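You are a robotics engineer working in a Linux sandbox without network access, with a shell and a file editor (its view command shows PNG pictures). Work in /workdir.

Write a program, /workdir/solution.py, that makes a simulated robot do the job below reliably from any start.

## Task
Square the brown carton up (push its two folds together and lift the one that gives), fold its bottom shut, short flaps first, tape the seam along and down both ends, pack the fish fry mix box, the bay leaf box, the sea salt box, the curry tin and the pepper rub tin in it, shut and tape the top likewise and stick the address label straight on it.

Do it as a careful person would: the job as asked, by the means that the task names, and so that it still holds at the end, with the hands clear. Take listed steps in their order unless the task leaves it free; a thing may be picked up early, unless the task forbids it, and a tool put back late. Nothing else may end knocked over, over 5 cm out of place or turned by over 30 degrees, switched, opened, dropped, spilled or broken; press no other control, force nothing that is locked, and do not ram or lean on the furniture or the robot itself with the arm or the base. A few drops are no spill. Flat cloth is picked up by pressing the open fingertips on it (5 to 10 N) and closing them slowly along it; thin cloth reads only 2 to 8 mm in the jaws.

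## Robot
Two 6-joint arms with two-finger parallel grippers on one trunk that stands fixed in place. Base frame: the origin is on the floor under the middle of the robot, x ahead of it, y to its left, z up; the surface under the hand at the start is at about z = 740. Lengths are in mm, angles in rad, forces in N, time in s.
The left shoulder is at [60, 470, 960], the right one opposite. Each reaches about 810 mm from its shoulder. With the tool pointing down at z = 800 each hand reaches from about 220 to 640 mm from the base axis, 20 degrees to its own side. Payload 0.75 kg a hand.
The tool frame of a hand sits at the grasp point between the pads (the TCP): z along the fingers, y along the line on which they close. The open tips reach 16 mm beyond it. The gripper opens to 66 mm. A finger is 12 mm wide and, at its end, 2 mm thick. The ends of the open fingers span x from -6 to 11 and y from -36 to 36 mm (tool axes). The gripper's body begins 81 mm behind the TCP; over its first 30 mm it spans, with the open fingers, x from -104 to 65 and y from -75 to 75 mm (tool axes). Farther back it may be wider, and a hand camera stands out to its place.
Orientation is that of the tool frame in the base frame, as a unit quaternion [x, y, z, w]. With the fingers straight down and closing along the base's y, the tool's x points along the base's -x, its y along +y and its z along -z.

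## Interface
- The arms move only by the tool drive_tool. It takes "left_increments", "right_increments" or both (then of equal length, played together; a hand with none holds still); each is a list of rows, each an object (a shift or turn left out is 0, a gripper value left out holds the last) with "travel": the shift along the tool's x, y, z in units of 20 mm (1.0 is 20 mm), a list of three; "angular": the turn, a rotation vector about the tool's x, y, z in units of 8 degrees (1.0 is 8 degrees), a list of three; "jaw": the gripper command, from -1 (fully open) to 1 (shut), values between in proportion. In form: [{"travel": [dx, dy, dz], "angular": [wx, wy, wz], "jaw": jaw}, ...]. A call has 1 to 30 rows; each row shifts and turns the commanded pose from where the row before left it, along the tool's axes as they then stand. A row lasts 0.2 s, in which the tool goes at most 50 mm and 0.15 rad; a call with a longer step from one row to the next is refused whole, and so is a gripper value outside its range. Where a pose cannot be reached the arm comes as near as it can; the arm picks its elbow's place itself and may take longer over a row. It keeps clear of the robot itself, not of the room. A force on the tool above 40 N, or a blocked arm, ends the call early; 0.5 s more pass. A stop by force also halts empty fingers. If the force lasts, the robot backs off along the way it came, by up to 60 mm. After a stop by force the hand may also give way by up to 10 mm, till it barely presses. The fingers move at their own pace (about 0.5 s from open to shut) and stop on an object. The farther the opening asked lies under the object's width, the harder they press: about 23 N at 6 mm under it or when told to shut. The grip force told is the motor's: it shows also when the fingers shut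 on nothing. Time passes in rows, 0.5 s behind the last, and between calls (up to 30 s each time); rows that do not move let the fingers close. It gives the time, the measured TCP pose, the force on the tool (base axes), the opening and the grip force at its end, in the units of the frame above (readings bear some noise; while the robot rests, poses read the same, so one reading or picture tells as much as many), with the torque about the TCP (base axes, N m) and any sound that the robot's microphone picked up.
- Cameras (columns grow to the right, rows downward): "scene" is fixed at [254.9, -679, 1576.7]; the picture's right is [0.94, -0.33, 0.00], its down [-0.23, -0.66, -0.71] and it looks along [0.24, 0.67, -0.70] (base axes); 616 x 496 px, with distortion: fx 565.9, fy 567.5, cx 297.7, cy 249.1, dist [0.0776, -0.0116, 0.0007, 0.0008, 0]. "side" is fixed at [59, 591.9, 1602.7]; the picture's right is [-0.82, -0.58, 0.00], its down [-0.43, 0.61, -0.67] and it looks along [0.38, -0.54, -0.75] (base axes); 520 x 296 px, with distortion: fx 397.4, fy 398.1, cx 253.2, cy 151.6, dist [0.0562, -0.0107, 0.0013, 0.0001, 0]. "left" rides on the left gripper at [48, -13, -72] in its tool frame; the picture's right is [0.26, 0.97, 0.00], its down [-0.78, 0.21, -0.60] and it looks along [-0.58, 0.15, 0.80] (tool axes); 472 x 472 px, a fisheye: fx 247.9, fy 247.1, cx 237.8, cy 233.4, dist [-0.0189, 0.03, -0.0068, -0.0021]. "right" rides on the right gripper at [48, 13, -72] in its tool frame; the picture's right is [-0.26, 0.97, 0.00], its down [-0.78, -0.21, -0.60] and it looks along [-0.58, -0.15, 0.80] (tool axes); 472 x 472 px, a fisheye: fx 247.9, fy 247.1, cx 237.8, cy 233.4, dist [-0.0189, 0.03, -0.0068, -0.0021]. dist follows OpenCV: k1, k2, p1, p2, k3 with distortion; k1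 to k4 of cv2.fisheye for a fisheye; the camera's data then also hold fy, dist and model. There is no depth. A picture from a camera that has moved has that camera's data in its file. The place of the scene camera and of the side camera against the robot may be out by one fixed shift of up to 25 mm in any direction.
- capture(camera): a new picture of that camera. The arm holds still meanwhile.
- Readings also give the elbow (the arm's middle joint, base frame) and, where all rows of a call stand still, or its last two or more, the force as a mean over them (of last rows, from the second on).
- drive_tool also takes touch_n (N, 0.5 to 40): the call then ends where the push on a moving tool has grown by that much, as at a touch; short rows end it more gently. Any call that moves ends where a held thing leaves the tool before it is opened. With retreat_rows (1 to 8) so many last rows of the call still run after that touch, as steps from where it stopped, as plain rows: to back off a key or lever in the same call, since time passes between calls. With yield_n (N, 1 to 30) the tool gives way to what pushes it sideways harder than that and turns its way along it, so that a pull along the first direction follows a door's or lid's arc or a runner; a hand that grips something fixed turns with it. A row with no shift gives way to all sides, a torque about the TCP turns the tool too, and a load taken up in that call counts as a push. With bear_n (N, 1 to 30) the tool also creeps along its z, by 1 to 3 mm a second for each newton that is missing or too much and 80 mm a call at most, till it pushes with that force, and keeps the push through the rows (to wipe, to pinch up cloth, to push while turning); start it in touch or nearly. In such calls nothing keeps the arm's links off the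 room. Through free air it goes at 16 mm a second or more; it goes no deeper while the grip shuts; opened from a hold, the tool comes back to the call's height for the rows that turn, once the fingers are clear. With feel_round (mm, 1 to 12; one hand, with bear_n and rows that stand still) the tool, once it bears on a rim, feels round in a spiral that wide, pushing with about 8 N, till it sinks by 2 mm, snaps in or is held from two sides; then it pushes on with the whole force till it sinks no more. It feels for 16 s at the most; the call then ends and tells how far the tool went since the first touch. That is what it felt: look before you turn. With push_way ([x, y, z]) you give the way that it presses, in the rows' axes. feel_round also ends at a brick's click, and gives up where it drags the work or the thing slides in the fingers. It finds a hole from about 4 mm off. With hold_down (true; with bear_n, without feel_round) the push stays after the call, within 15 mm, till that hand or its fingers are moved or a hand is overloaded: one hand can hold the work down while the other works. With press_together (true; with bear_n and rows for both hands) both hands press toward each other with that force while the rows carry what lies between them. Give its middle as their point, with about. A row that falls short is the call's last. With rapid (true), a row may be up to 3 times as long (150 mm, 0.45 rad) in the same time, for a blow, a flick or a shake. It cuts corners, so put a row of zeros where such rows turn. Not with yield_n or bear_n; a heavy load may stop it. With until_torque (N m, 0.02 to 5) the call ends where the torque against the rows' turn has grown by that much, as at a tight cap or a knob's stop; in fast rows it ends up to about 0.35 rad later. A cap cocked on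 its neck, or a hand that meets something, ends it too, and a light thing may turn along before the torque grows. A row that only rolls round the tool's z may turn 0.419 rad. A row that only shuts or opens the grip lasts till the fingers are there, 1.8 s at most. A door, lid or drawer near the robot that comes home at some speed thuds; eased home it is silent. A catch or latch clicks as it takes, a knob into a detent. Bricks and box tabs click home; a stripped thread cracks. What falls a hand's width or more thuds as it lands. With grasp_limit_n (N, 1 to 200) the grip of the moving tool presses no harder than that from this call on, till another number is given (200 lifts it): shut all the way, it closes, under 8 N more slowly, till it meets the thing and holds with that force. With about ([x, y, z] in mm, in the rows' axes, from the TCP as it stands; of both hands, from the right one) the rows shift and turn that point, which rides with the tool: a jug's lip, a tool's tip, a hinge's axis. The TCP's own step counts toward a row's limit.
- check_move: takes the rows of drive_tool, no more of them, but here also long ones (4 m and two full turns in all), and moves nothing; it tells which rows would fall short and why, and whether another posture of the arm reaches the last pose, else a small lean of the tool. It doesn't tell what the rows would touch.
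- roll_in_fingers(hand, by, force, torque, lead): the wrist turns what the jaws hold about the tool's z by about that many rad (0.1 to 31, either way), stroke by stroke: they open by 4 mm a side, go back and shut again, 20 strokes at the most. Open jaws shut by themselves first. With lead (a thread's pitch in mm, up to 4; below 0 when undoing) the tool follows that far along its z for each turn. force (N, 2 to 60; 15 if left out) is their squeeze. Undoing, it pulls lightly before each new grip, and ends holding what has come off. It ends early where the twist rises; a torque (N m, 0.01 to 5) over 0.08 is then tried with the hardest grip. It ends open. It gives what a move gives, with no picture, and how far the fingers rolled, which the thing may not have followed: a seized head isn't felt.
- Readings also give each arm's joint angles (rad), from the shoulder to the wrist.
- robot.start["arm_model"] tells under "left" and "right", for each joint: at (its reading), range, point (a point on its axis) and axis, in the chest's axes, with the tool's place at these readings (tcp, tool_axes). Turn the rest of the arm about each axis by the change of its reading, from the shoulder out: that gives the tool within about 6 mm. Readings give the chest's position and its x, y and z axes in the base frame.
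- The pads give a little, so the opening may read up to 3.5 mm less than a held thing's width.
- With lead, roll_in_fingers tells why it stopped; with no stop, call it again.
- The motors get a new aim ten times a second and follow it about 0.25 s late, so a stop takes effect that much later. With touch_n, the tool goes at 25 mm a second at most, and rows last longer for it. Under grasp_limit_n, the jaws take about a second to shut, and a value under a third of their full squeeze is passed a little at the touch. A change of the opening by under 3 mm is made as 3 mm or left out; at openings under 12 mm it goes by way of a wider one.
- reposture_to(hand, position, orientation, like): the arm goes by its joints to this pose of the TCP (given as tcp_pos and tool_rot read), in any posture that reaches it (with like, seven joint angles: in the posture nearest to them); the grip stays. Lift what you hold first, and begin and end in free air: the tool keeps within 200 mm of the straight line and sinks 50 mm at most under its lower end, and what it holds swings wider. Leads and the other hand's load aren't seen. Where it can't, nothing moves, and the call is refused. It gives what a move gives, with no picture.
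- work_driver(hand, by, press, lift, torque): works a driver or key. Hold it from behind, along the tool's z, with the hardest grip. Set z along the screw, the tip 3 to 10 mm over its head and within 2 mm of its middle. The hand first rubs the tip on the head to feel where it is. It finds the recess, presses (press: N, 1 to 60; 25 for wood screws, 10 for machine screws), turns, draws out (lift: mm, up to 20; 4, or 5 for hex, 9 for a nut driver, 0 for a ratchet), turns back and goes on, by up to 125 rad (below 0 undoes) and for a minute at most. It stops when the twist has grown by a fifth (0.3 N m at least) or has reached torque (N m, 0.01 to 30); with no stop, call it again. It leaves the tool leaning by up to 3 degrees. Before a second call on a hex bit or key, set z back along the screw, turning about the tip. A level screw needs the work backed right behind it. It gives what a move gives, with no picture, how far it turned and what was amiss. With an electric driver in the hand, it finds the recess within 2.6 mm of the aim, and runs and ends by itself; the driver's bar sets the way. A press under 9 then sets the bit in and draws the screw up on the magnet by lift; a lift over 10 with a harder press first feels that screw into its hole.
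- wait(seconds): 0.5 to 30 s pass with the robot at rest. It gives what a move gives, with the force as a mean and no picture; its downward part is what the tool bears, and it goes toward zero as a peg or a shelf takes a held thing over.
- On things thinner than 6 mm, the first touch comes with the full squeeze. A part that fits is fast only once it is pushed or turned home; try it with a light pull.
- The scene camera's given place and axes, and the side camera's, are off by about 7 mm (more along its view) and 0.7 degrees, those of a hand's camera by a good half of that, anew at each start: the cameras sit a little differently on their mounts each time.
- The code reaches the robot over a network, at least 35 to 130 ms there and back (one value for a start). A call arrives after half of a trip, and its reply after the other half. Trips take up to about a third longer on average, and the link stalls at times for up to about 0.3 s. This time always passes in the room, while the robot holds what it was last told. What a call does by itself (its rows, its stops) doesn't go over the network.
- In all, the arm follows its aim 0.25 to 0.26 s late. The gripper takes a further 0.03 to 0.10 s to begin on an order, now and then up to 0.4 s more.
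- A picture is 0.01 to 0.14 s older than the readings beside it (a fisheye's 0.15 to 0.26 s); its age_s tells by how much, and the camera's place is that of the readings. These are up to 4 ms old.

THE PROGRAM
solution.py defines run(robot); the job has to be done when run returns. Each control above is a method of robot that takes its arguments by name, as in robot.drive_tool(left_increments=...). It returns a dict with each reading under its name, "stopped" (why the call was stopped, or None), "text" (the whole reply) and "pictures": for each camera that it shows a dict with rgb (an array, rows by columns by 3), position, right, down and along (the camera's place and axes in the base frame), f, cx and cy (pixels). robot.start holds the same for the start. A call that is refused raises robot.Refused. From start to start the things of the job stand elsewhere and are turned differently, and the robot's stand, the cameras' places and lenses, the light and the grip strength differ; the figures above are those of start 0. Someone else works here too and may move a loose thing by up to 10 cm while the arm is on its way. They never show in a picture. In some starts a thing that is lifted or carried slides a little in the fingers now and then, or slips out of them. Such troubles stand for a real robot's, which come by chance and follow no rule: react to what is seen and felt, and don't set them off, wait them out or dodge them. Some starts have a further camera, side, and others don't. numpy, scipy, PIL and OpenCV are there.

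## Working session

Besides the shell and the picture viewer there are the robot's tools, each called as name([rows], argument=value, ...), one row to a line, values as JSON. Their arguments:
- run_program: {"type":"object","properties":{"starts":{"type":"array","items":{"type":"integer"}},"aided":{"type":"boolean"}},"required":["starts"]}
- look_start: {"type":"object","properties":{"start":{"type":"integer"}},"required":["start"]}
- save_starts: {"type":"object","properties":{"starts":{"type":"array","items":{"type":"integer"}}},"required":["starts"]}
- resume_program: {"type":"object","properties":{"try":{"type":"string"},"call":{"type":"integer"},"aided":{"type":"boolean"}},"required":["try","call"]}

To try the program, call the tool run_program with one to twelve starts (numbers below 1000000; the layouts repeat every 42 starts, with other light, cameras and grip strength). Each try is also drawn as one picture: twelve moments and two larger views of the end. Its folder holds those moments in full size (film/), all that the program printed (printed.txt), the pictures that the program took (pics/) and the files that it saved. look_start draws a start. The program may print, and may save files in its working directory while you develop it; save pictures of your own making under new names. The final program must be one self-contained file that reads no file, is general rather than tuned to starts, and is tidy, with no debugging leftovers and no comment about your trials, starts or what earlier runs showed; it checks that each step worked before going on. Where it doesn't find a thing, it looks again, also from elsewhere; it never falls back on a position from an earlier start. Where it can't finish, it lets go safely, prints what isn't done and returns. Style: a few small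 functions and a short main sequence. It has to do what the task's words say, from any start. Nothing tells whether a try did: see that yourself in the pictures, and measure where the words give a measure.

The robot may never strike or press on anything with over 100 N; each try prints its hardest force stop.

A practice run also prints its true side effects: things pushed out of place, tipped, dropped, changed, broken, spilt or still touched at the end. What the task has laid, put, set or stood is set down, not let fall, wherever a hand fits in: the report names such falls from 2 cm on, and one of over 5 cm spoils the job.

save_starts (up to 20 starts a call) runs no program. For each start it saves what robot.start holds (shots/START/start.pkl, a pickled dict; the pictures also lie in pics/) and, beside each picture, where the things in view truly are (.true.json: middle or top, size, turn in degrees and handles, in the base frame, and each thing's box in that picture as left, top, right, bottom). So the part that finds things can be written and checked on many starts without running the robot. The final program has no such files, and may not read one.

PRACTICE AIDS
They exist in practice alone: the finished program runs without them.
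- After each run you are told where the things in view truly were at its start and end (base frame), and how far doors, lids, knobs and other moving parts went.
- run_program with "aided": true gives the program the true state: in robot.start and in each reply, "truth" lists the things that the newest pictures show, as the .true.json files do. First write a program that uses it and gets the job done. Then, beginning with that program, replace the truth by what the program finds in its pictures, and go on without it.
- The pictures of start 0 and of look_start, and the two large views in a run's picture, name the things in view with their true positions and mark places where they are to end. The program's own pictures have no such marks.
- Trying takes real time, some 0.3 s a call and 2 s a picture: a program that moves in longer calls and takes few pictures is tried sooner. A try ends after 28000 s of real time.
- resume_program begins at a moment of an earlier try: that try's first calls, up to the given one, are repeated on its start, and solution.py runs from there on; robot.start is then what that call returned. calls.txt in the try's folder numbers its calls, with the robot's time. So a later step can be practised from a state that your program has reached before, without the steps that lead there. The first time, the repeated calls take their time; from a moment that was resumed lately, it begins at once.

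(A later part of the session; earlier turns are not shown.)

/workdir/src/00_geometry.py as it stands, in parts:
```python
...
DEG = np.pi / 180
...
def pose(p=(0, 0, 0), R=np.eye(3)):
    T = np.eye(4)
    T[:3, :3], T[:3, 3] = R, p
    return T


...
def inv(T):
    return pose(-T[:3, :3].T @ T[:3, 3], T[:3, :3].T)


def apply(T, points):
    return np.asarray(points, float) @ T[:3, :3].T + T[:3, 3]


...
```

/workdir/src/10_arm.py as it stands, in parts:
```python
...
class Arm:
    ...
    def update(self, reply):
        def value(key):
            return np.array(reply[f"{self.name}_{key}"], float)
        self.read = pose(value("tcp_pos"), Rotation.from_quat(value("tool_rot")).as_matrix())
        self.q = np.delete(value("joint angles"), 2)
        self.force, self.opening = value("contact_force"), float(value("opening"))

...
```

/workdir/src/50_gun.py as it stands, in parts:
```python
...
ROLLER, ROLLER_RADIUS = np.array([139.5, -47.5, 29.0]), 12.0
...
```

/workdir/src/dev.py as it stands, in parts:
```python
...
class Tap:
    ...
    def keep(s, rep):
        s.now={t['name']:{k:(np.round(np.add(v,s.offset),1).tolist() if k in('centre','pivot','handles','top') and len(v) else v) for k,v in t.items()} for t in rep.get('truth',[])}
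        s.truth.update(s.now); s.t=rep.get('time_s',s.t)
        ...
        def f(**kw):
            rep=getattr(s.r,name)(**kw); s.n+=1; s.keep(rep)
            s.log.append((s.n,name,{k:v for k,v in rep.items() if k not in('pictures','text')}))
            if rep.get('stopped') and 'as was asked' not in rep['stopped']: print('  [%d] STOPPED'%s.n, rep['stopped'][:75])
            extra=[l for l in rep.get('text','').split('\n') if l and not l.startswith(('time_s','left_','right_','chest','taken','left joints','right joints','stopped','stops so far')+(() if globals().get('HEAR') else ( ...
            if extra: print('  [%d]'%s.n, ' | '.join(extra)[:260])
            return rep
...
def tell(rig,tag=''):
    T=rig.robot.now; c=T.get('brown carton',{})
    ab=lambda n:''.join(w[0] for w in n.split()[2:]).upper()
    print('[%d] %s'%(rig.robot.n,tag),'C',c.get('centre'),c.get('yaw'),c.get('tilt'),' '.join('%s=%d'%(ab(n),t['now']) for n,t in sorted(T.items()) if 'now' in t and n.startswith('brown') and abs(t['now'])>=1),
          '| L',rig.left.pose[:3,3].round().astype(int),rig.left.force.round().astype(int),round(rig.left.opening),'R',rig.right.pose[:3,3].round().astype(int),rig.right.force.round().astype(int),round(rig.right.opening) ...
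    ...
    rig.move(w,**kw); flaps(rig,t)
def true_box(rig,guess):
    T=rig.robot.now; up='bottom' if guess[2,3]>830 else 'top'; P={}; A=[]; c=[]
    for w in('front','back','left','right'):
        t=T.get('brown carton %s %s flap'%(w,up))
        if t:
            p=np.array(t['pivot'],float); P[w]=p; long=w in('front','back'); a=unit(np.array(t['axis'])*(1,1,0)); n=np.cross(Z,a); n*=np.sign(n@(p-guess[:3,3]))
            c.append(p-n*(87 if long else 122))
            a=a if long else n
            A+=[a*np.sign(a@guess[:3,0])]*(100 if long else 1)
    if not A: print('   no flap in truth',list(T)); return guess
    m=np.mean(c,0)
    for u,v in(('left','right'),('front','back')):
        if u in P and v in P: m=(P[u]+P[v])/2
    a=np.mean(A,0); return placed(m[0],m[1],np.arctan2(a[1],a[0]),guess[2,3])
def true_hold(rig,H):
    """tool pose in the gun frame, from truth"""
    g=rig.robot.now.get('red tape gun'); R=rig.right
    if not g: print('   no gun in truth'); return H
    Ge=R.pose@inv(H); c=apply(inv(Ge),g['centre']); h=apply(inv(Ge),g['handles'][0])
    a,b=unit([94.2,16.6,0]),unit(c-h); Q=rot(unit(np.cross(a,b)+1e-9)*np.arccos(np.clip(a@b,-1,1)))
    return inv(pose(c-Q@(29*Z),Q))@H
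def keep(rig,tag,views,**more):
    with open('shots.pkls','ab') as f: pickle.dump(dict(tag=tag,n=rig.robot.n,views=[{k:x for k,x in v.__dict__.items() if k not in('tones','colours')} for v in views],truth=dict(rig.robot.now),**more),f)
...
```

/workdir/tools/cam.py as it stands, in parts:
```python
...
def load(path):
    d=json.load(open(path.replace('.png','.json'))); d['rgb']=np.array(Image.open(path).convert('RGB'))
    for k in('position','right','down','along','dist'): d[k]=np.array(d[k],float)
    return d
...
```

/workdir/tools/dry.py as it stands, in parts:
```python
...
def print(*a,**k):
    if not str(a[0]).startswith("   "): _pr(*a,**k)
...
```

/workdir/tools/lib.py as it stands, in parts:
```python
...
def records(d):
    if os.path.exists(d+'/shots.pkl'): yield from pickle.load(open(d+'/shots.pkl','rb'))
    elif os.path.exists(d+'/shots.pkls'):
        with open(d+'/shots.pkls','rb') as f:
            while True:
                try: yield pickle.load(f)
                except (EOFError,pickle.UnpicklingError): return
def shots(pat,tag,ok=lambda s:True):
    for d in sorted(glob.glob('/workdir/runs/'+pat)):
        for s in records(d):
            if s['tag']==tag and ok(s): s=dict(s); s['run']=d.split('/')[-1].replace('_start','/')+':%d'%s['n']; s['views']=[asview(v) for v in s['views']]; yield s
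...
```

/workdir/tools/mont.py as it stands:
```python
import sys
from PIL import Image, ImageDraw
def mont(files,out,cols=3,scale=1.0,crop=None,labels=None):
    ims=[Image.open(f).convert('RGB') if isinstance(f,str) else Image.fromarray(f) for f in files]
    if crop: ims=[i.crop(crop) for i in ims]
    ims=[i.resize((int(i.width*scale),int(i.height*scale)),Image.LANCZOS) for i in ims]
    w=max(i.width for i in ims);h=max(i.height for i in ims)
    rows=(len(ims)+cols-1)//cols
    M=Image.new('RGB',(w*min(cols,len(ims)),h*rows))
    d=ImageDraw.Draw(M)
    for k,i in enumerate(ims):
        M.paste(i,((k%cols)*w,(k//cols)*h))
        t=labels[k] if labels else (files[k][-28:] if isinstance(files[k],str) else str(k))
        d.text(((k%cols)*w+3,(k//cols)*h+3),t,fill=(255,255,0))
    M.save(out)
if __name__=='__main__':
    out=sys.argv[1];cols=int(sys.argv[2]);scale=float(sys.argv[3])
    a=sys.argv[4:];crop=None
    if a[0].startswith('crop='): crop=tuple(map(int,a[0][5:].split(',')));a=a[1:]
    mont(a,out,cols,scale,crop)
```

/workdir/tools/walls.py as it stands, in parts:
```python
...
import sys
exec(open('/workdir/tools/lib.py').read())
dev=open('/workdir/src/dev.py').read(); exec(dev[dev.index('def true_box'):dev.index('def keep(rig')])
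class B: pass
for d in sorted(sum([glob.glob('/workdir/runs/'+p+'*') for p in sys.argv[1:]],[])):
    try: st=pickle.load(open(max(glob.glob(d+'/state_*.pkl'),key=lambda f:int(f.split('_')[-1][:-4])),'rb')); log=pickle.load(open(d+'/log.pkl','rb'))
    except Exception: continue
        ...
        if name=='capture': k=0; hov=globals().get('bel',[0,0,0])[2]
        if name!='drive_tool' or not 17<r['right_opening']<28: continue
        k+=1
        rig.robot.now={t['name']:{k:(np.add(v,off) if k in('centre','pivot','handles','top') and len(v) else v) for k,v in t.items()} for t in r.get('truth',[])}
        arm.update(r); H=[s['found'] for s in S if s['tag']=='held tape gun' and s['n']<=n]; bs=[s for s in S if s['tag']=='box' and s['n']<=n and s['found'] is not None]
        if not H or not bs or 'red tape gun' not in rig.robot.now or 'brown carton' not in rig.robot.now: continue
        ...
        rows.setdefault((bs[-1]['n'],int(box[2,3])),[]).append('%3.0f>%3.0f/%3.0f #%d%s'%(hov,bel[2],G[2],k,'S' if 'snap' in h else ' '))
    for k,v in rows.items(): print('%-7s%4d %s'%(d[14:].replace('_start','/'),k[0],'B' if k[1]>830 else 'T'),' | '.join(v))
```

```bash
cd /workdir && cat > tools/tape3.py <<'EOF'
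# tape3.py wall(1|2|roof) runs... : per hover: true y/z (believed y) at the hover and at each push; * = rip, S = snap
import sys
exec(open('/workdir/tools/lib.py').read())
dev=open('/workdir/src/dev.py').read(); exec(dev[dev.index('def true_box'):dev.index('def keep(rig')])
class B: pass
W=sys.argv[1]
for d in sorted(sum([glob.glob('/workdir/runs/'+p+'*') for p in sys.argv[2:]],[])):
    try: st=pickle.load(open(max(glob.glob(d+'/state_*.pkl'),key=lambda f:int(f.split('_')[-1][:-4])),'rb')); log=pickle.load(open(d+'/log.pkl','rb'))
    except Exception: continue
    off=st['offset']; arm=object.__new__(Arm); arm.__dict__.update(st['arms']['right']); S=[{k:v for k,v in s.items() if k!='views'} for s in records(d)]
    rig=B(); rig.robot=B(); rig.right=arm; rows={}
    for n,name,r in log:
        if not 17<r.get('right_opening',0)<28 and name!='capture': continue
        H=[s['found'] for s in S if s['tag']=='held tape gun' and s['n']<=n]; bs=[s for s in S if s['tag']=='box' and s['n']<=n and s['found'] is not None]
        if not H or not bs: continue
        if name=='drive_tool':
            rig.robot.now={t['name']:{k:(np.add(v,off) if k in('centre','pivot','handles','top') and len(v) else v) for k,v in t.items()} for t in r.get('truth',[])}; arm.update(r)
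        if 'red tape gun' not in getattr(rig.robot,'now',{}) or 'brown carton' not in rig.robot.now or not 17<arm.opening<28: continue
        box=bs[-1]['found']; H=H[-1]; bel=apply(inv(box)@arm.pose@inv(H),ROLLER); h=str(r.get('heard')); M=inv(true_box(rig,box))@arm.pose@inv(true_hold(rig,H)); G=apply(M,ROLLER)
        pitch=np.arctan2(-M[2,0],-M[0,0])/DEG
        where='1' if bel[2]<58 and bel[0]<-90 and pitch>97 else '2' if bel[2]<62 and bel[0]>90 and pitch<50 else 'roof' if bel[2]<84 and abs(bel[0])<130 and 75<pitch<103 else ''
        if where!=W or abs(bel[1])>70 or abs(bel[0])>158: continue
        row=rows.setdefault((bs[-1]['n'],int(box[2,3])),[]); mark='*'*h.count('rip')+'S'*h.count('snap')
        if name=='capture': row.append('|h %d(%d)/%d:'%(G[1],bel[1],G[2]))
        elif W=='roof':
            if G[2]<69 or mark: row.append('%d,%d%s'%(G[0],G[1],mark))
        elif abs(G[0])<143 and abs(bel[0])<140 or mark: row.append('%d(%d)/%d%s'%(G[1],bel[1],G[2],mark))
    for k,v in rows.items(): print('%-7s%4d %s'%(d[14:].replace('_start','/'),k[0],'B' if k[1]>830 else 'T'),' '.join(v))
EOF
python3 tools/tape3.py 1 103 104
```

```text
   no flap in truth ['brown carton', 'fish fry mix box', 'brown carton inside', 'bay leaf box', 'sea salt box', 'curry tin', 'pepper rub tin', 'address label', 'red tape gun', 'brown carton back bottom flap', 'brown carton left bottom flap', 'brown carton front bottom flap', 'brown carton back wall', 'brown carton right bottom flap', 'brown carton left wall', 'brown carton right wall']
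   no flap in truth ['brown carton', 'fish fry mix box', 'brown carton inside', 'bay leaf box', 'sea salt box', 'curry tin', 'pepper rub tin', 'address label', 'red tape gun', 'brown carton back bottom flap', 'brown carton left bottom flap', 'brown carton front bottom flap', 'brown carton back wall', 'brown carton right bottom flap', 'brown carton left wall', 'brown carton right wall']
   no flap in truth ['brown carton', 'fish fry mix box', 'brown carton inside', 'bay leaf box', 'sea salt box', 'curry tin', 'pepper rub tin', 'address label', 'red tape gun', 'brown carton back bottom flap', 'brown carton left bottom flap', 'brown carton front bottom flap', 'brown carton back wall', 'brown carton right bottom flap', 'brown carton left wall', 'brown carton right wall']
   no flap in truth ['brown carton', 'fish fry mix box', 'brown carton inside', 'bay leaf box', 'sea salt box', 'curry tin', 'pepper rub tin', 'address label', 'red tape gun', 'brown carton back bottom flap', 'brown carton left bottom flap', 'brown carton front bottom flap', 'brown carton back wall', 'brown carton right bottom flap', 'brown carton left wall', 'brown carton right wall']
   no flap in truth ['brown carton', 'fish fry mix box', 'brown carton inside', 'bay leaf box', 'sea salt box', 'curry tin', 'pepper rub tin', 'address label', 'red tape gun', 'brown carton back bottom flap', 'brown carton left bottom flap', 'brown carton front bottom flap', 'brown carton back wall', 'brown carton right bottom flap', 'brown carton left wall', 'brown carton right wall']
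   no flap in truth ['brown carton', 'fish fry mix box', 'brown carton inside', 'bay leaf box', 'sea salt box', 'curry tin', 'pepper rub tin', 'address label', 'red tape gun', 'brown carton back bottom flap', 'brown carton left bottom flap', 'brown carton front bottom flap', 'brown carton back wall', 'brown carton right bottom flap', 'brown carton left wall', 'brown carton right wall']
   no flap in truth ['brown carton', 'fish fry mix box', 'brown carton inside', 'bay leaf box', 'sea salt box', 'curry tin', 'pepper rub tin', 'address label', 'red tape gun', 'brown carton back bottom flap', 'brown carton left bottom flap', 'brown carton front bottom flap', 'brown carton back wall', 'brown carton right bottom flap', 'brown carton left wall', 'brown carton right wall']
   no flap in truth ['brown carton', 'fish fry mix box', 'brown carton inside', 'bay leaf box', 'sea salt box', 'curry tin', 'pepper rub tin', 'address label', 'red tape gun', 'brown carton back bottom flap', 'brown carton left bottom flap', 'brown carton front bottom flap', 'brown carton back wall', 'brown carton right bottom flap', 'brown carton left wall', 'brown carton right wall']
   no flap in truth ['brown carton', 'fish fry mix box', 'brown carton inside', 'bay leaf box', 'sea salt box', 'curry tin', 'pepper rub tin', 'address label', 'red tape gun', 'brown carton back bottom flap', 'brown carton left bottom flap', 'brown carton front bottom flap', 'brown carton back wall', 'brown carton right bottom flap', 'brown carton left wall', 'brown carton right wall']
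   no flap in truth ['brown carton', 'fish fry mix box', 'brown carton inside', 'bay leaf box', 'sea salt box', 'curry tin', 'pepper rub tin', 'address label', 'red tape gun', 'brown carton back bottom flap', 'brown carton left bottom flap', 'brown carton front bottom flap', 'brown carton back wall', 'brown carton right bottom flap', 'brown carton left wall', 'brown carton right wall']
   no flap in truth ['brown carton', 'fish fry mix box', 'brown carton inside', 'bay leaf box', 'sea salt box', 'curry tin', 'pepper rub tin', 'address label', 'red tape gun', 'brown carton back bottom flap', 'brown carton left bottom flap', 'brown carton front bottom flap', 'brown carton back wall', 'brown carton right bottom flap', 'brown carton left wall', 'brown carton right wall']
   no flap in truth ['brown carton', 'fish fry mix box', 'brown carton inside', 'bay leaf box', 'sea salt box', 'curry tin', 'pepper rub tin', 'address label', 'red tape gun', 'brown carton back bottom flap', 'brown carton left bottom flap', 'brown carton front bottom flap', 'brown carton back wall', 'brown carton right bottom flap', 'brown carton left wall', 'brown carton right wall']
   no flap in truth ['brown carton', 'fish fry mix box', 'brown carton inside', 'bay leaf box', 'sea salt box', 'curry tin', 'pepper rub tin', 'address label', 'red tape gun', 'brown carton back bottom flap', 'brown carton left bottom flap', 'brown carton front bottom flap', 'brown carton back wall', 'brown carton right bottom flap', 'brown carton left wall', 'brown carton right wall']
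   no flap in truth ['brown carton', 'fish fry mix box', 'brown carton inside', 'bay leaf box', 'sea salt box', 'curry tin', 'pepper rub tin', 'address label', 'red tape gun', 'brown carton back bottom flap', 'brown carton left bottom flap', 'brown carton front bottom flap', 'brown carton back wall', 'brown carton right bottom flap', 'brown carton left wall', 'brown carton right wall']
   no flap in truth ['brown carton', 'fish fry mix box', 'brown carton inside', 'bay leaf box', 'sea salt box', 'curry tin', 'pepper rub tin', 'address label', 'red tape gun', 'brown carton back bottom flap', 'brown carton left bottom flap', 'brown carton front bottom flap', 'brown carton back wall', 'brown carton right bottom flap', 'brown carton left wall', 'brown carton right wall']
   no flap in truth ['brown carton', 'fish fry mix box', 'brown carton inside', 'bay leaf box', 'sea salt box', 'curry tin', 'pepper rub tin', 'address label', 'red tape gun', 'brown carton back bottom flap', 'brown carton left bottom flap', 'brown carton front bottom flap', 'brown carton back wall', 'brown carton right bottom flap', 'brown carton left wall', 'brown carton right wall']
   no flap in truth ['brown carton', 'fish fry mix box', 'brown carton inside', 'bay leaf box', 'sea salt box', 'curry tin', 'pepper rub tin', 'address label', 'red tape gun', 'brown carton back bottom flap', 'brown carton left bottom flap', 'brown carton front bottom flap', 'brown carton back wall', 'brown carton right bottom flap', 'brown carton left wall', 'brown carton right wall']
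   no flap in truth ['brown carton', 'fish fry mix box', 'brown carton inside', 'bay leaf box', 'sea salt box', 'curry tin', 'pepper rub tin', 'address label', 'red tape gun', 'brown carton back bottom flap', 'brown carton left bottom flap', 'brown carton front bottom flap', 'brown carton back wall', 'brown carton right bottom flap', 'brown carton left wall', 'brown carton right wall']
   no flap in truth ['brown carton', 'fish fry mix box', 'brown carton inside', 'bay leaf box', 'sea salt box', 'curry tin', 'pepper rub tin', 'address label', 'red tape gun', 'brown carton back bottom flap', 'brown carton left bottom flap', 'brown carton front bottom flap', 'brown carton back wall', 'brown carton right bottom flap', 'brown carton left wall', 'brown carton right wall']
   no flap in truth ['brown carton', 'fish fry mix box', 'brown carton inside', 'bay leaf box', 'sea salt box', 'curry tin', 'pepper rub tin', 'address label', 'red tape gun', 'brown carton back bottom flap', 'brown carton left bottom flap', 'brown carton front bottom flap', 'brown carton back wall', 'brown carton right bottom flap', 'brown carton left wall', 'brown carton right wall']
   no flap in truth ['brown carton', 'fish fry mix box', 'brown carton inside', 'bay leaf box', 'sea salt box', 'curry tin', 'pepper rub tin', 'address label', 'red tape gun', 'brown carton back bottom flap', 'brown carton left bottom flap', 'brown carton front bottom flap', 'brown carton back wall', 'brown carton right bottom flap', 'brown carton left wall', 'brown carton right wall']
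   no flap in truth ['brown carton', 'fish fry mix box', 'brown carton inside', 'bay leaf box', 'sea salt box', 'curry tin', 'pepper rub tin', 'address label', 'red tape gun', 'brown carton back bottom flap', 'brown carton left bottom flap', 'brown carton front bottom flap', 'brown carton back wall', 'brown carton right bottom flap', 'brown carton left wall', 'brown carton right wall']
   no flap in truth ['brown carton', 'fish fry mix box', 'brown carton inside', 'bay leaf box', 'sea salt box', 'curry tin', 'pepper rub tin', 'address label', 'red tape gun', 'brown carton back bottom flap', 'brown carton left bottom flap', 'brown carton front bottom flap', 'brown carton back wall', 'brown carton right bottom flap', 'brown carton left wall', 'brown carton right wall']
   no flap in truth ['brown carton', 'fish fry mix box', 'brown carton inside', 'bay leaf box', 'sea salt box', 'curry tin', 'pepper rub tin', 'address label', 'red tape gun', 'brown carton back bottom flap', 'brown carton left bottom flap', 'brown carton front bottom flap', 'brown carton back wall', 'brown carton right bottom flap', 'brown carton left wall', 'brown carton right wall']
   no flap in truth ['brown carton', 'fish fry mix box', 'brown carton inside', 'bay leaf box', 'sea salt box', 'curry tin', 'pepper rub tin', 'address label', 'red tape gun', 'brown carton back bottom flap', 'brown carton left bottom flap', 'brown carton front bottom flap', 'brown carton back wall', 'brown carton right bottom flap', 'brown carton left wall', 'brown carton right wall']
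   no flap in truth ['brown carton', 'fish fry mix box', 'brown carton inside', 'bay leaf box', 'sea salt box', 'curry tin', 'pepper rub tin', 'address label', 'red tape gun', 'brown carton back bottom flap', 'brown carton left bottom flap', 'brown carton front bottom flap', 'brown carton back wall', 'brown carton right bottom flap', 'brown carton left wall', 'brown carton right wall']
   no flap in truth ['brown carton', 'fish fry mix box', 'brown carton inside', 'bay leaf box', 'sea salt box', 'curry tin', 'pepper rub tin', 'address label', 'red tape gun', 'brown carton back bottom flap', 'brown carton left bottom flap', 'brown carton front bottom flap', 'brown carton back wall', 'brown carton right bottom flap', 'brown carton left wall', 'brown carton right wall']
   no flap in truth ['brown carton', 'fish fry mix box', 'brown carton inside', 'bay leaf box', 'sea salt box', 'curry tin', 'pepper rub tin', 'address label', 'red tape gun', 'brown carton back bottom flap', 'brown carton left bottom flap', 'brown carton front bottom flap', 'brown carton back wall', 'brown carton right bottom flap', 'brown carton left wall', 'brown carton right wall']
   no flap in truth ['brown carton', 'fish fry mix box', 'brown carton inside', 'bay leaf box', 'sea salt box', 'curry tin', 'pepper rub tin', 'address label', 'red tape gun', 'brown carton back bottom flap', 'brown carton left bottom flap', 'brown carton front bottom flap', 'brown carton back wall', 'brown carton right bottom flap', 'brown carton left wall', 'brown carton right wall']
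   no flap in truth ['brown carton', 'fish fry mix box', 'brown carton inside', 'bay leaf box', 'sea salt box', 'curry tin', 'pepper rub tin', 'address label', 'red tape gun', 'brown carton back bottom flap', 'brown carton left bottom flap', 'brown carton front bottom flap', 'brown carton back wall', 'brown carton right bottom flap', 'brown carton left wall', 'brown carton right wall']
   no flap in truth ['brown carton', 'fish fry mix box', 'brown carton inside', 'bay leaf box', 'sea salt box', 'curry tin', 'pepper rub tin', 'address label', 'red tape gun', 'brown carton back bottom flap', 'brown carton left bottom flap', 'brown carton front bottom flap', 'brown carton back wall', 'brown carton right bottom flap', 'brown carton left wall', 'brown carton right wall']
   no flap in truth ['brown carton', 'fish fry mix box', 'brown carton inside', 'bay leaf box', 'sea salt box', 'curry tin', 'pepper rub tin', 'address label', 'red tape gun', 'brown carton back bottom flap', 'brown carton left bottom flap', 'brown carton front bottom flap', 'brown carton back wall', 'brown carton right bottom flap', 'brown carton left wall', 'brown carton right wall']
   no flap in truth ['brown carton', 'fish fry mix box', 'brown carton inside', 'bay leaf box', 'sea salt box', 'curry tin', 'pepper rub tin', 'address label', 'red tape gun', 'brown carton back bottom flap', 'brown carton left bottom flap', 'brown carton front bottom flap', 'brown carton back wall', 'brown carton right bottom flap', 'brown carton left wall', 'brown carton right wall']
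   no flap in truth ['brown carton', 'fish fry mix box', 'brown carton inside', 'bay leaf box', 'sea salt box', 'curry tin', 'pepper rub tin', 'address label', 'red tape gun', 'brown carton back bottom flap', 'brown carton left bottom flap', 'brown carton front bottom flap', 'brown carton back wall', 'brown carton right bottom flap', 'brown carton left wall', 'brown carton right wall']
   no flap in truth ['brown carton', 'fish fry mix box', 'brown carton inside', 'bay leaf box', 'sea salt box', 'curry tin', 'pepper rub tin', 'address label', 'red tape gun', 'brown carton back bottom flap', 'brown carton left bottom flap', 'brown carton front bottom flap', 'brown carton back wall', 'brown carton right bottom flap', 'brown carton left wall', 'brown carton right wall']
   no flap in truth ['brown carton', 'fish fry mix box', 'brown carton inside', 'bay leaf box', 'sea salt box', 'curry tin', 'pepper rub tin', 'address label', 'red tape gun', 'brown carton back bottom flap', 'brown carton left bottom flap', 'brown carton front bottom flap', 'brown carton back wall', 'brown carton right bottom flap', 'brown carton left wall', 'brown carton right wall']
   no flap in truth ['brown carton', 'fish fry mix box', 'brown carton inside', 'bay leaf box', 'sea salt box', 'curry tin', 'pepper rub tin', 'address label', 'red tape gun', 'brown carton back bottom flap', 'brown carton left bottom flap', 'brown carton front bottom flap', 'brown carton back wall', 'brown carton right bottom flap', 'brown carton left wall', 'brown carton right wall']
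   no flap in truth ['brown carton', 'fish fry mix box', 'brown carton inside', 'bay leaf box', 'sea salt box', 'curry tin', 'pepper rub tin', 'address label', 'red tape gun', 'brown carton back bottom flap', 'brown carton left bottom flap', 'brown carton front bottom flap', 'brown carton back wall', 'brown carton right bottom flap', 'brown carton left wall', 'brown carton right wall']
   no flap in truth ['brown carton', 'fish fry mix box', 'brown carton inside', 'bay leaf box', 'sea salt box', 'curry tin', 'pepper rub tin', 'address label', 'red tape gun', 'brown carton back bottom flap', 'brown carton left bottom flap', 'brown carton front bottom flap', 'brown carton back wall', 'brown carton right bottom flap', 'brown carton left wall', 'brown carton right wall']
< truncated lines 40-643 >
..., 'pepper rub tin', 'address label', 'red tape gun', 'brown carton back bottom flap', 'brown carton left bottom flap', 'brown carton front bottom flap', 'brown carton back wall', 'brown carton right bottom flap', 'brown carton left wall', 'brown carton right wall']
   no flap in truth ['brown carton', 'fish fry mix box', 'brown carton inside', 'bay leaf box', 'sea salt box', 'curry tin', 'pepper rub tin', 'address label', 'red tape gun', 'brown carton back bottom flap', 'brown carton left bottom flap', 'brown carton front bottom flap', 'brown carton back wall', 'brown carton right bottom flap', 'brown carton left wall', 'brown carton right wall']
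   no flap in truth ['brown carton', 'fish fry mix box', 'brown carton inside', 'bay leaf box', 'sea salt box', 'curry tin', 'pepper rub tin', 'address label', 'red tape gun', 'brown carton back bottom flap', 'brown carton left bottom flap', 'brown carton front bottom flap', 'brown carton back wall', 'brown carton right bottom flap', 'brown carton left wall', 'brown carton right wall']
   no flap in truth ['brown carton', 'fish fry mix box', 'brown carton inside', 'bay leaf box', 'sea salt box', 'curry tin', 'pepper rub tin', 'address label', 'red tape gun', 'brown carton back bottom flap', 'brown carton left bottom flap', 'brown carton front bottom flap', 'brown carton back wall', 'brown carton right bottom flap', 'brown carton left wall', 'brown carton right wall']
   no flap in truth ['brown carton', 'fish fry mix box', 'brown carton inside', 'bay leaf box', 'sea salt box', 'curry tin', 'pepper rub tin', 'address label', 'red tape gun', 'brown carton back bottom flap', 'brown carton left bottom flap', 'brown carton front bottom flap', 'brown carton back wall', 'brown carton right bottom flap', 'brown carton left wall', 'brown carton right wall']
   no flap in truth ['brown carton', 'fish fry mix box', 'brown carton inside', 'bay leaf box', 'sea salt box', 'curry tin', 'pepper rub tin', 'address label', 'red tape gun', 'brown carton back bottom flap', 'brown carton left bottom flap', 'brown carton front bottom flap', 'brown carton back wall', 'brown carton right bottom flap', 'brown carton left wall', 'brown carton right wall']
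   no flap in truth ['brown carton', 'fish fry mix box', 'brown carton inside', 'bay leaf box', 'sea salt box', 'curry tin', 'pepper rub tin', 'address label', 'red tape gun', 'brown carton back bottom flap', 'brown carton left bottom flap', 'brown carton front bottom flap', 'brown carton back wall', 'brown carton right bottom flap', 'brown carton left wall', 'brown carton right wall']
   no flap in truth ['brown carton', 'fish fry mix box', 'brown carton inside', 'bay leaf box', 'sea salt box', 'curry tin', 'pepper rub tin', 'address label', 'red tape gun', 'brown carton back bottom flap', 'brown carton left bottom flap', 'brown carton front bottom flap', 'brown carton back wall', 'brown carton right bottom flap', 'brown carton left wall', 'brown carton right wall']
   no flap in truth ['brown carton', 'fish fry mix box', 'brown carton inside', 'bay leaf box', 'sea salt box', 'curry tin', 'pepper rub tin', 'address label', 'red tape gun', 'brown carton back bottom flap', 'brown carton left bottom flap', 'brown carton front bottom flap', 'brown carton back wall', 'brown carton right bottom flap', 'brown carton left wall', 'brown carton right wall']
   no flap in truth ['brown carton', 'fish fry mix box', 'brown carton inside', 'bay leaf box', 'sea salt box', 'curry tin', 'pepper rub tin', 'address label', 'red tape gun', 'brown carton back bottom flap', 'brown carton left bottom flap', 'brown carton front bottom flap', 'brown carton back wall', 'brown carton right bottom flap', 'brown carton left wall', 'brown carton right wall']
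   no flap in truth ['brown carton', 'fish fry mix box', 'brown carton inside', 'bay leaf box', 'sea salt box', 'curry tin', 'pepper rub tin', 'address label', 'red tape gun', 'brown carton back bottom flap', 'brown carton left bottom flap', 'brown carton front bottom flap', 'brown carton back wall', 'brown carton right bottom flap', 'brown carton left wall', 'brown carton right wall']
   no flap in truth ['brown carton', 'fish fry mix box', 'brown carton inside', 'bay leaf box', 'sea salt box', 'curry tin', 'pepper rub tin', 'address label', 'red tape gun', 'brown carton back bottom flap', 'brown carton left bottom flap', 'brown carton front bottom flap', 'brown carton back wall', 'brown carton right bottom flap', 'brown carton left wall', 'brown carton right wall']
   no flap in truth ['brown carton', 'fish fry mix box', 'brown carton inside', 'bay leaf box', 'sea salt box', 'curry tin', 'pepper rub tin', 'address label', 'red tape gun', 'brown carton back bottom flap', 'brown carton left bottom flap', 'brown carton front bottom flap', 'brown carton back wall', 'brown carton right bottom flap', 'brown carton left wall', 'brown carton right wall']
   no flap in truth ['brown carton', 'fish fry mix box', 'brown carton inside', 'bay leaf box', 'sea salt box', 'curry tin', 'pepper rub tin', 'address label', 'red tape gun', 'brown carton back bottom flap', 'brown carton left bottom flap', 'brown carton front bottom flap', 'brown carton back wall', 'brown carton right bottom flap', 'brown carton left wall', 'brown carton right wall']
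   no flap in truth ['brown carton', 'fish fry mix box', 'brown carton inside', 'bay leaf box', 'sea salt box', 'curry tin', 'pepper rub tin', 'address label', 'red tape gun', 'brown carton back bottom flap', 'brown carton left bottom flap', 'brown carton front bottom flap', 'brown carton back wall', 'brown carton right bottom flap', 'brown carton left wall', 'brown carton right wall']
   no flap in truth ['brown carton', 'fish fry mix box', 'brown carton inside', 'bay leaf box', 'sea salt box', 'curry tin', 'pepper rub tin', 'address label', 'red tape gun', 'brown carton back bottom flap', 'brown carton left bottom flap', 'brown carton front bottom flap', 'brown carton back wall', 'brown carton right bottom flap', 'brown carton left wall', 'brown carton right wall']
   no flap in truth ['brown carton', 'fish fry mix box', 'brown carton inside', 'bay leaf box', 'sea salt box', 'curry tin', 'pepper rub tin', 'address label', 'red tape gun', 'brown carton back bottom flap', 'brown carton left bottom flap', 'brown carton front bottom flap', 'brown carton back wall', 'brown carton right bottom flap', 'brown carton left wall', 'brown carton right wall']
   no flap in truth ['brown carton', 'fish fry mix box', 'brown carton inside', 'bay leaf box', 'sea salt box', 'curry tin', 'pepper rub tin', 'address label', 'red tape gun', 'brown carton back bottom flap', 'brown carton left bottom flap', 'brown carton front bottom flap', 'brown carton back wall', 'brown carton right bottom flap', 'brown carton left wall', 'brown carton right wall']
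   no flap in truth ['brown carton', 'fish fry mix box', 'brown carton inside', 'bay leaf box', 'sea salt box', 'curry tin', 'pepper rub tin', 'address label', 'red tape gun', 'brown carton back bottom flap', 'brown carton left bottom flap', 'brown carton front bottom flap', 'brown carton back wall', 'brown carton right bottom flap', 'brown carton left wall', 'brown carton right wall']
   no flap in truth ['brown carton', 'fish fry mix box', 'brown carton inside', 'bay leaf box', 'sea salt box', 'curry tin', 'pepper rub tin', 'address label', 'red tape gun', 'brown carton back bottom flap', 'brown carton left bottom flap', 'brown carton front bottom flap', 'brown carton back wall', 'brown carton right bottom flap', 'brown carton left wall', 'brown carton right wall']
   no flap in truth ['brown carton', 'fish fry mix box', 'brown carton inside', 'bay leaf box', 'sea salt box', 'curry tin', 'pepper rub tin', 'address label', 'red tape gun', 'brown carton back bottom flap', 'brown carton left bottom flap', 'brown carton front bottom flap', 'brown carton back wall', 'brown carton right bottom flap', 'brown carton left wall', 'brown carton right wall']
   no flap in truth ['brown carton', 'fish fry mix box', 'brown carton inside', 'bay leaf box', 'sea salt box', 'curry tin', 'pepper rub tin', 'address label', 'red tape gun', 'brown carton back bottom flap', 'brown carton left bottom flap', 'brown carton front bottom flap', 'brown carton back wall', 'brown carton right bottom flap', 'brown carton left wall', 'brown carton right wall']
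   no flap in truth ['brown carton', 'fish fry mix box', 'brown carton inside', 'bay leaf box', 'sea salt box', 'curry tin', 'pepper rub tin', 'address label', 'red tape gun', 'brown carton back bottom flap', 'brown carton left bottom flap', 'brown carton front bottom flap', 'brown carton back wall', 'brown carton right bottom flap', 'brown carton left wall', 'brown carton right wall']
   no flap in truth ['brown carton', 'fish fry mix box', 'brown carton inside', 'bay leaf box', 'sea salt box', 'curry tin', 'pepper rub tin', 'address label', 'red tape gun', 'brown carton back bottom flap', 'brown carton left bottom flap', 'brown carton front bottom flap', 'brown carton back wall', 'brown carton right bottom flap', 'brown carton left wall', 'brown carton right wall']
   no flap in truth ['brown carton', 'fish fry mix box', 'brown carton inside', 'bay leaf box', 'sea salt box', 'curry tin', 'pepper rub tin', 'address label', 'red tape gun', 'brown carton back bottom flap', 'brown carton left bottom flap', 'brown carton front bottom flap', 'brown carton back wall', 'brown carton right bottom flap', 'brown carton left wall', 'brown carton right wall']
   no flap in truth ['brown carton', 'fish fry mix box', 'brown carton inside', 'bay leaf box', 'sea salt box', 'curry tin', 'pepper rub tin', 'address label', 'red tape gun', 'brown carton back bottom flap', 'brown carton left bottom flap', 'brown carton front bottom flap', 'brown carton back wall', 'brown carton right bottom flap', 'brown carton left wall', 'brown carton right wall']
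   no flap in truth ['brown carton', 'fish fry mix box', 'brown carton inside', 'bay leaf box', 'sea salt box', 'curry tin', 'pepper rub tin', 'address label', 'red tape gun', 'brown carton back bottom flap', 'brown carton left bottom flap', 'brown carton front bottom flap', 'brown carton back wall', 'brown carton right bottom flap', 'brown carton left wall', 'brown carton right wall']
   no flap in truth ['brown carton', 'fish fry mix box', 'brown carton inside', 'bay leaf box', 'sea salt box', 'curry tin', 'pepper rub tin', 'address label', 'red tape gun', 'brown carton back bottom flap', 'brown carton left bottom flap', 'brown carton front bottom flap', 'brown carton back wall', 'brown carton right bottom flap', 'brown carton left wall', 'brown carton right wall']
   no flap in truth ['brown carton', 'fish fry mix box', 'brown carton inside', 'bay leaf box', 'sea salt box', 'curry tin', 'pepper rub tin', 'address label', 'red tape gun', 'brown carton back bottom flap', 'brown carton left bottom flap', 'brown carton front bottom flap', 'brown carton back wall', 'brown carton right bottom flap', 'brown carton left wall', 'brown carton right wall']
   no flap in truth ['brown carton', 'fish fry mix box', 'brown carton inside', 'bay leaf box', 'sea salt box', 'curry tin', 'pepper rub tin', 'address label', 'red tape gun', 'brown carton back bottom flap', 'brown carton left bottom flap', 'brown carton front bottom flap', 'brown carton back wall', 'brown carton right bottom flap', 'brown carton left wall', 'brown carton right wall']
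   no flap in truth ['brown carton', 'fish fry mix box', 'brown carton inside', 'bay leaf box', 'sea salt box', 'curry tin', 'pepper rub tin', 'address label', 'red tape gun', 'brown carton back bottom flap', 'brown carton left bottom flap', 'brown carton front bottom flap', 'brown carton back wall', 'brown carton right bottom flap', 'brown carton left wall', 'brown carton right wall']
   no flap in truth ['brown carton', 'fish fry mix box', 'brown carton inside', 'bay leaf box', 'sea salt box', 'curry tin', 'pepper rub tin', 'address label', 'red tape gun', 'brown carton back bottom flap', 'brown carton left bottom flap', 'brown carton front bottom flap', 'brown carton back wall', 'brown carton right bottom flap', 'brown carton left wall', 'brown carton right wall']
   no flap in truth ['brown carton', 'fish fry mix box', 'brown carton inside', 'bay leaf box', 'sea salt box', 'curry tin', 'pepper rub tin', 'address label', 'red tape gun', 'brown carton back bottom flap', 'brown carton left bottom flap', 'brown carton front bottom flap', 'brown carton back wall', 'brown carton right bottom flap', 'brown carton left wall', 'brown carton right wall']
   no flap in truth ['brown carton', 'fish fry mix box', 'brown carton inside', 'bay leaf box', 'sea salt box', 'curry tin', 'pepper rub tin', 'address label', 'red tape gun', 'brown carton back bottom flap', 'brown carton left bottom flap', 'brown carton front bottom flap', 'brown carton back wall', 'brown carton right bottom flap', 'brown carton left wall', 'brown carton right wall']
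   no flap in truth ['brown carton', 'fish fry mix box', 'brown carton inside', 'bay leaf box', 'sea salt box', 'curry tin', 'pepper rub tin', 'address label', 'red tape gun', 'brown carton back bottom flap', 'brown carton left bottom flap', 'brown carton front bottom flap', 'brown carton back wall', 'brown carton right bottom flap', 'brown carton left wall', 'brown carton right wall']
   no flap in truth ['brown carton', 'fish fry mix box', 'brown carton inside', 'bay leaf box', 'sea salt box', 'curry tin', 'pepper rub tin', 'address label', 'red tape gun', 'brown carton back bottom flap', 'brown carton left bottom flap', 'brown carton front bottom flap', 'brown carton back wall', 'brown carton right bottom flap', 'brown carton left wall', 'brown carton right wall']
   no flap in truth ['brown carton', 'fish fry mix box', 'brown carton inside', 'bay leaf box', 'sea salt box', 'curry tin', 'pepper rub tin', 'address label', 'red tape gun', 'brown carton back bottom flap', 'brown carton left bottom flap', 'brown carton front bottom flap', 'brown carton back wall', 'brown carton right bottom flap', 'brown carton left wall', 'brown carton right wall']
   no flap in truth ['brown carton', 'fish fry mix box', 'brown carton inside', 'bay leaf box', 'sea salt box', 'curry tin', 'pepper rub tin', 'address label', 'red tape gun', 'brown carton back bottom flap', 'brown carton left bottom flap', 'brown carton front bottom flap', 'brown carton back wall', 'brown carton right bottom flap', 'brown carton left wall', 'brown carton right wall']
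104/4   171 B |h 4(5)/18: -6(-4)/12 -10(-7)/10* |h -9(-10)/40: -2(2)/37* 1(7)/47
104/4   530 T |h -1(-1)/26: -2(0)/11 -2(-1)/8* -3(0)/20 |h -6(-4)/45: -1(1)/40 -1(1)/36*
```

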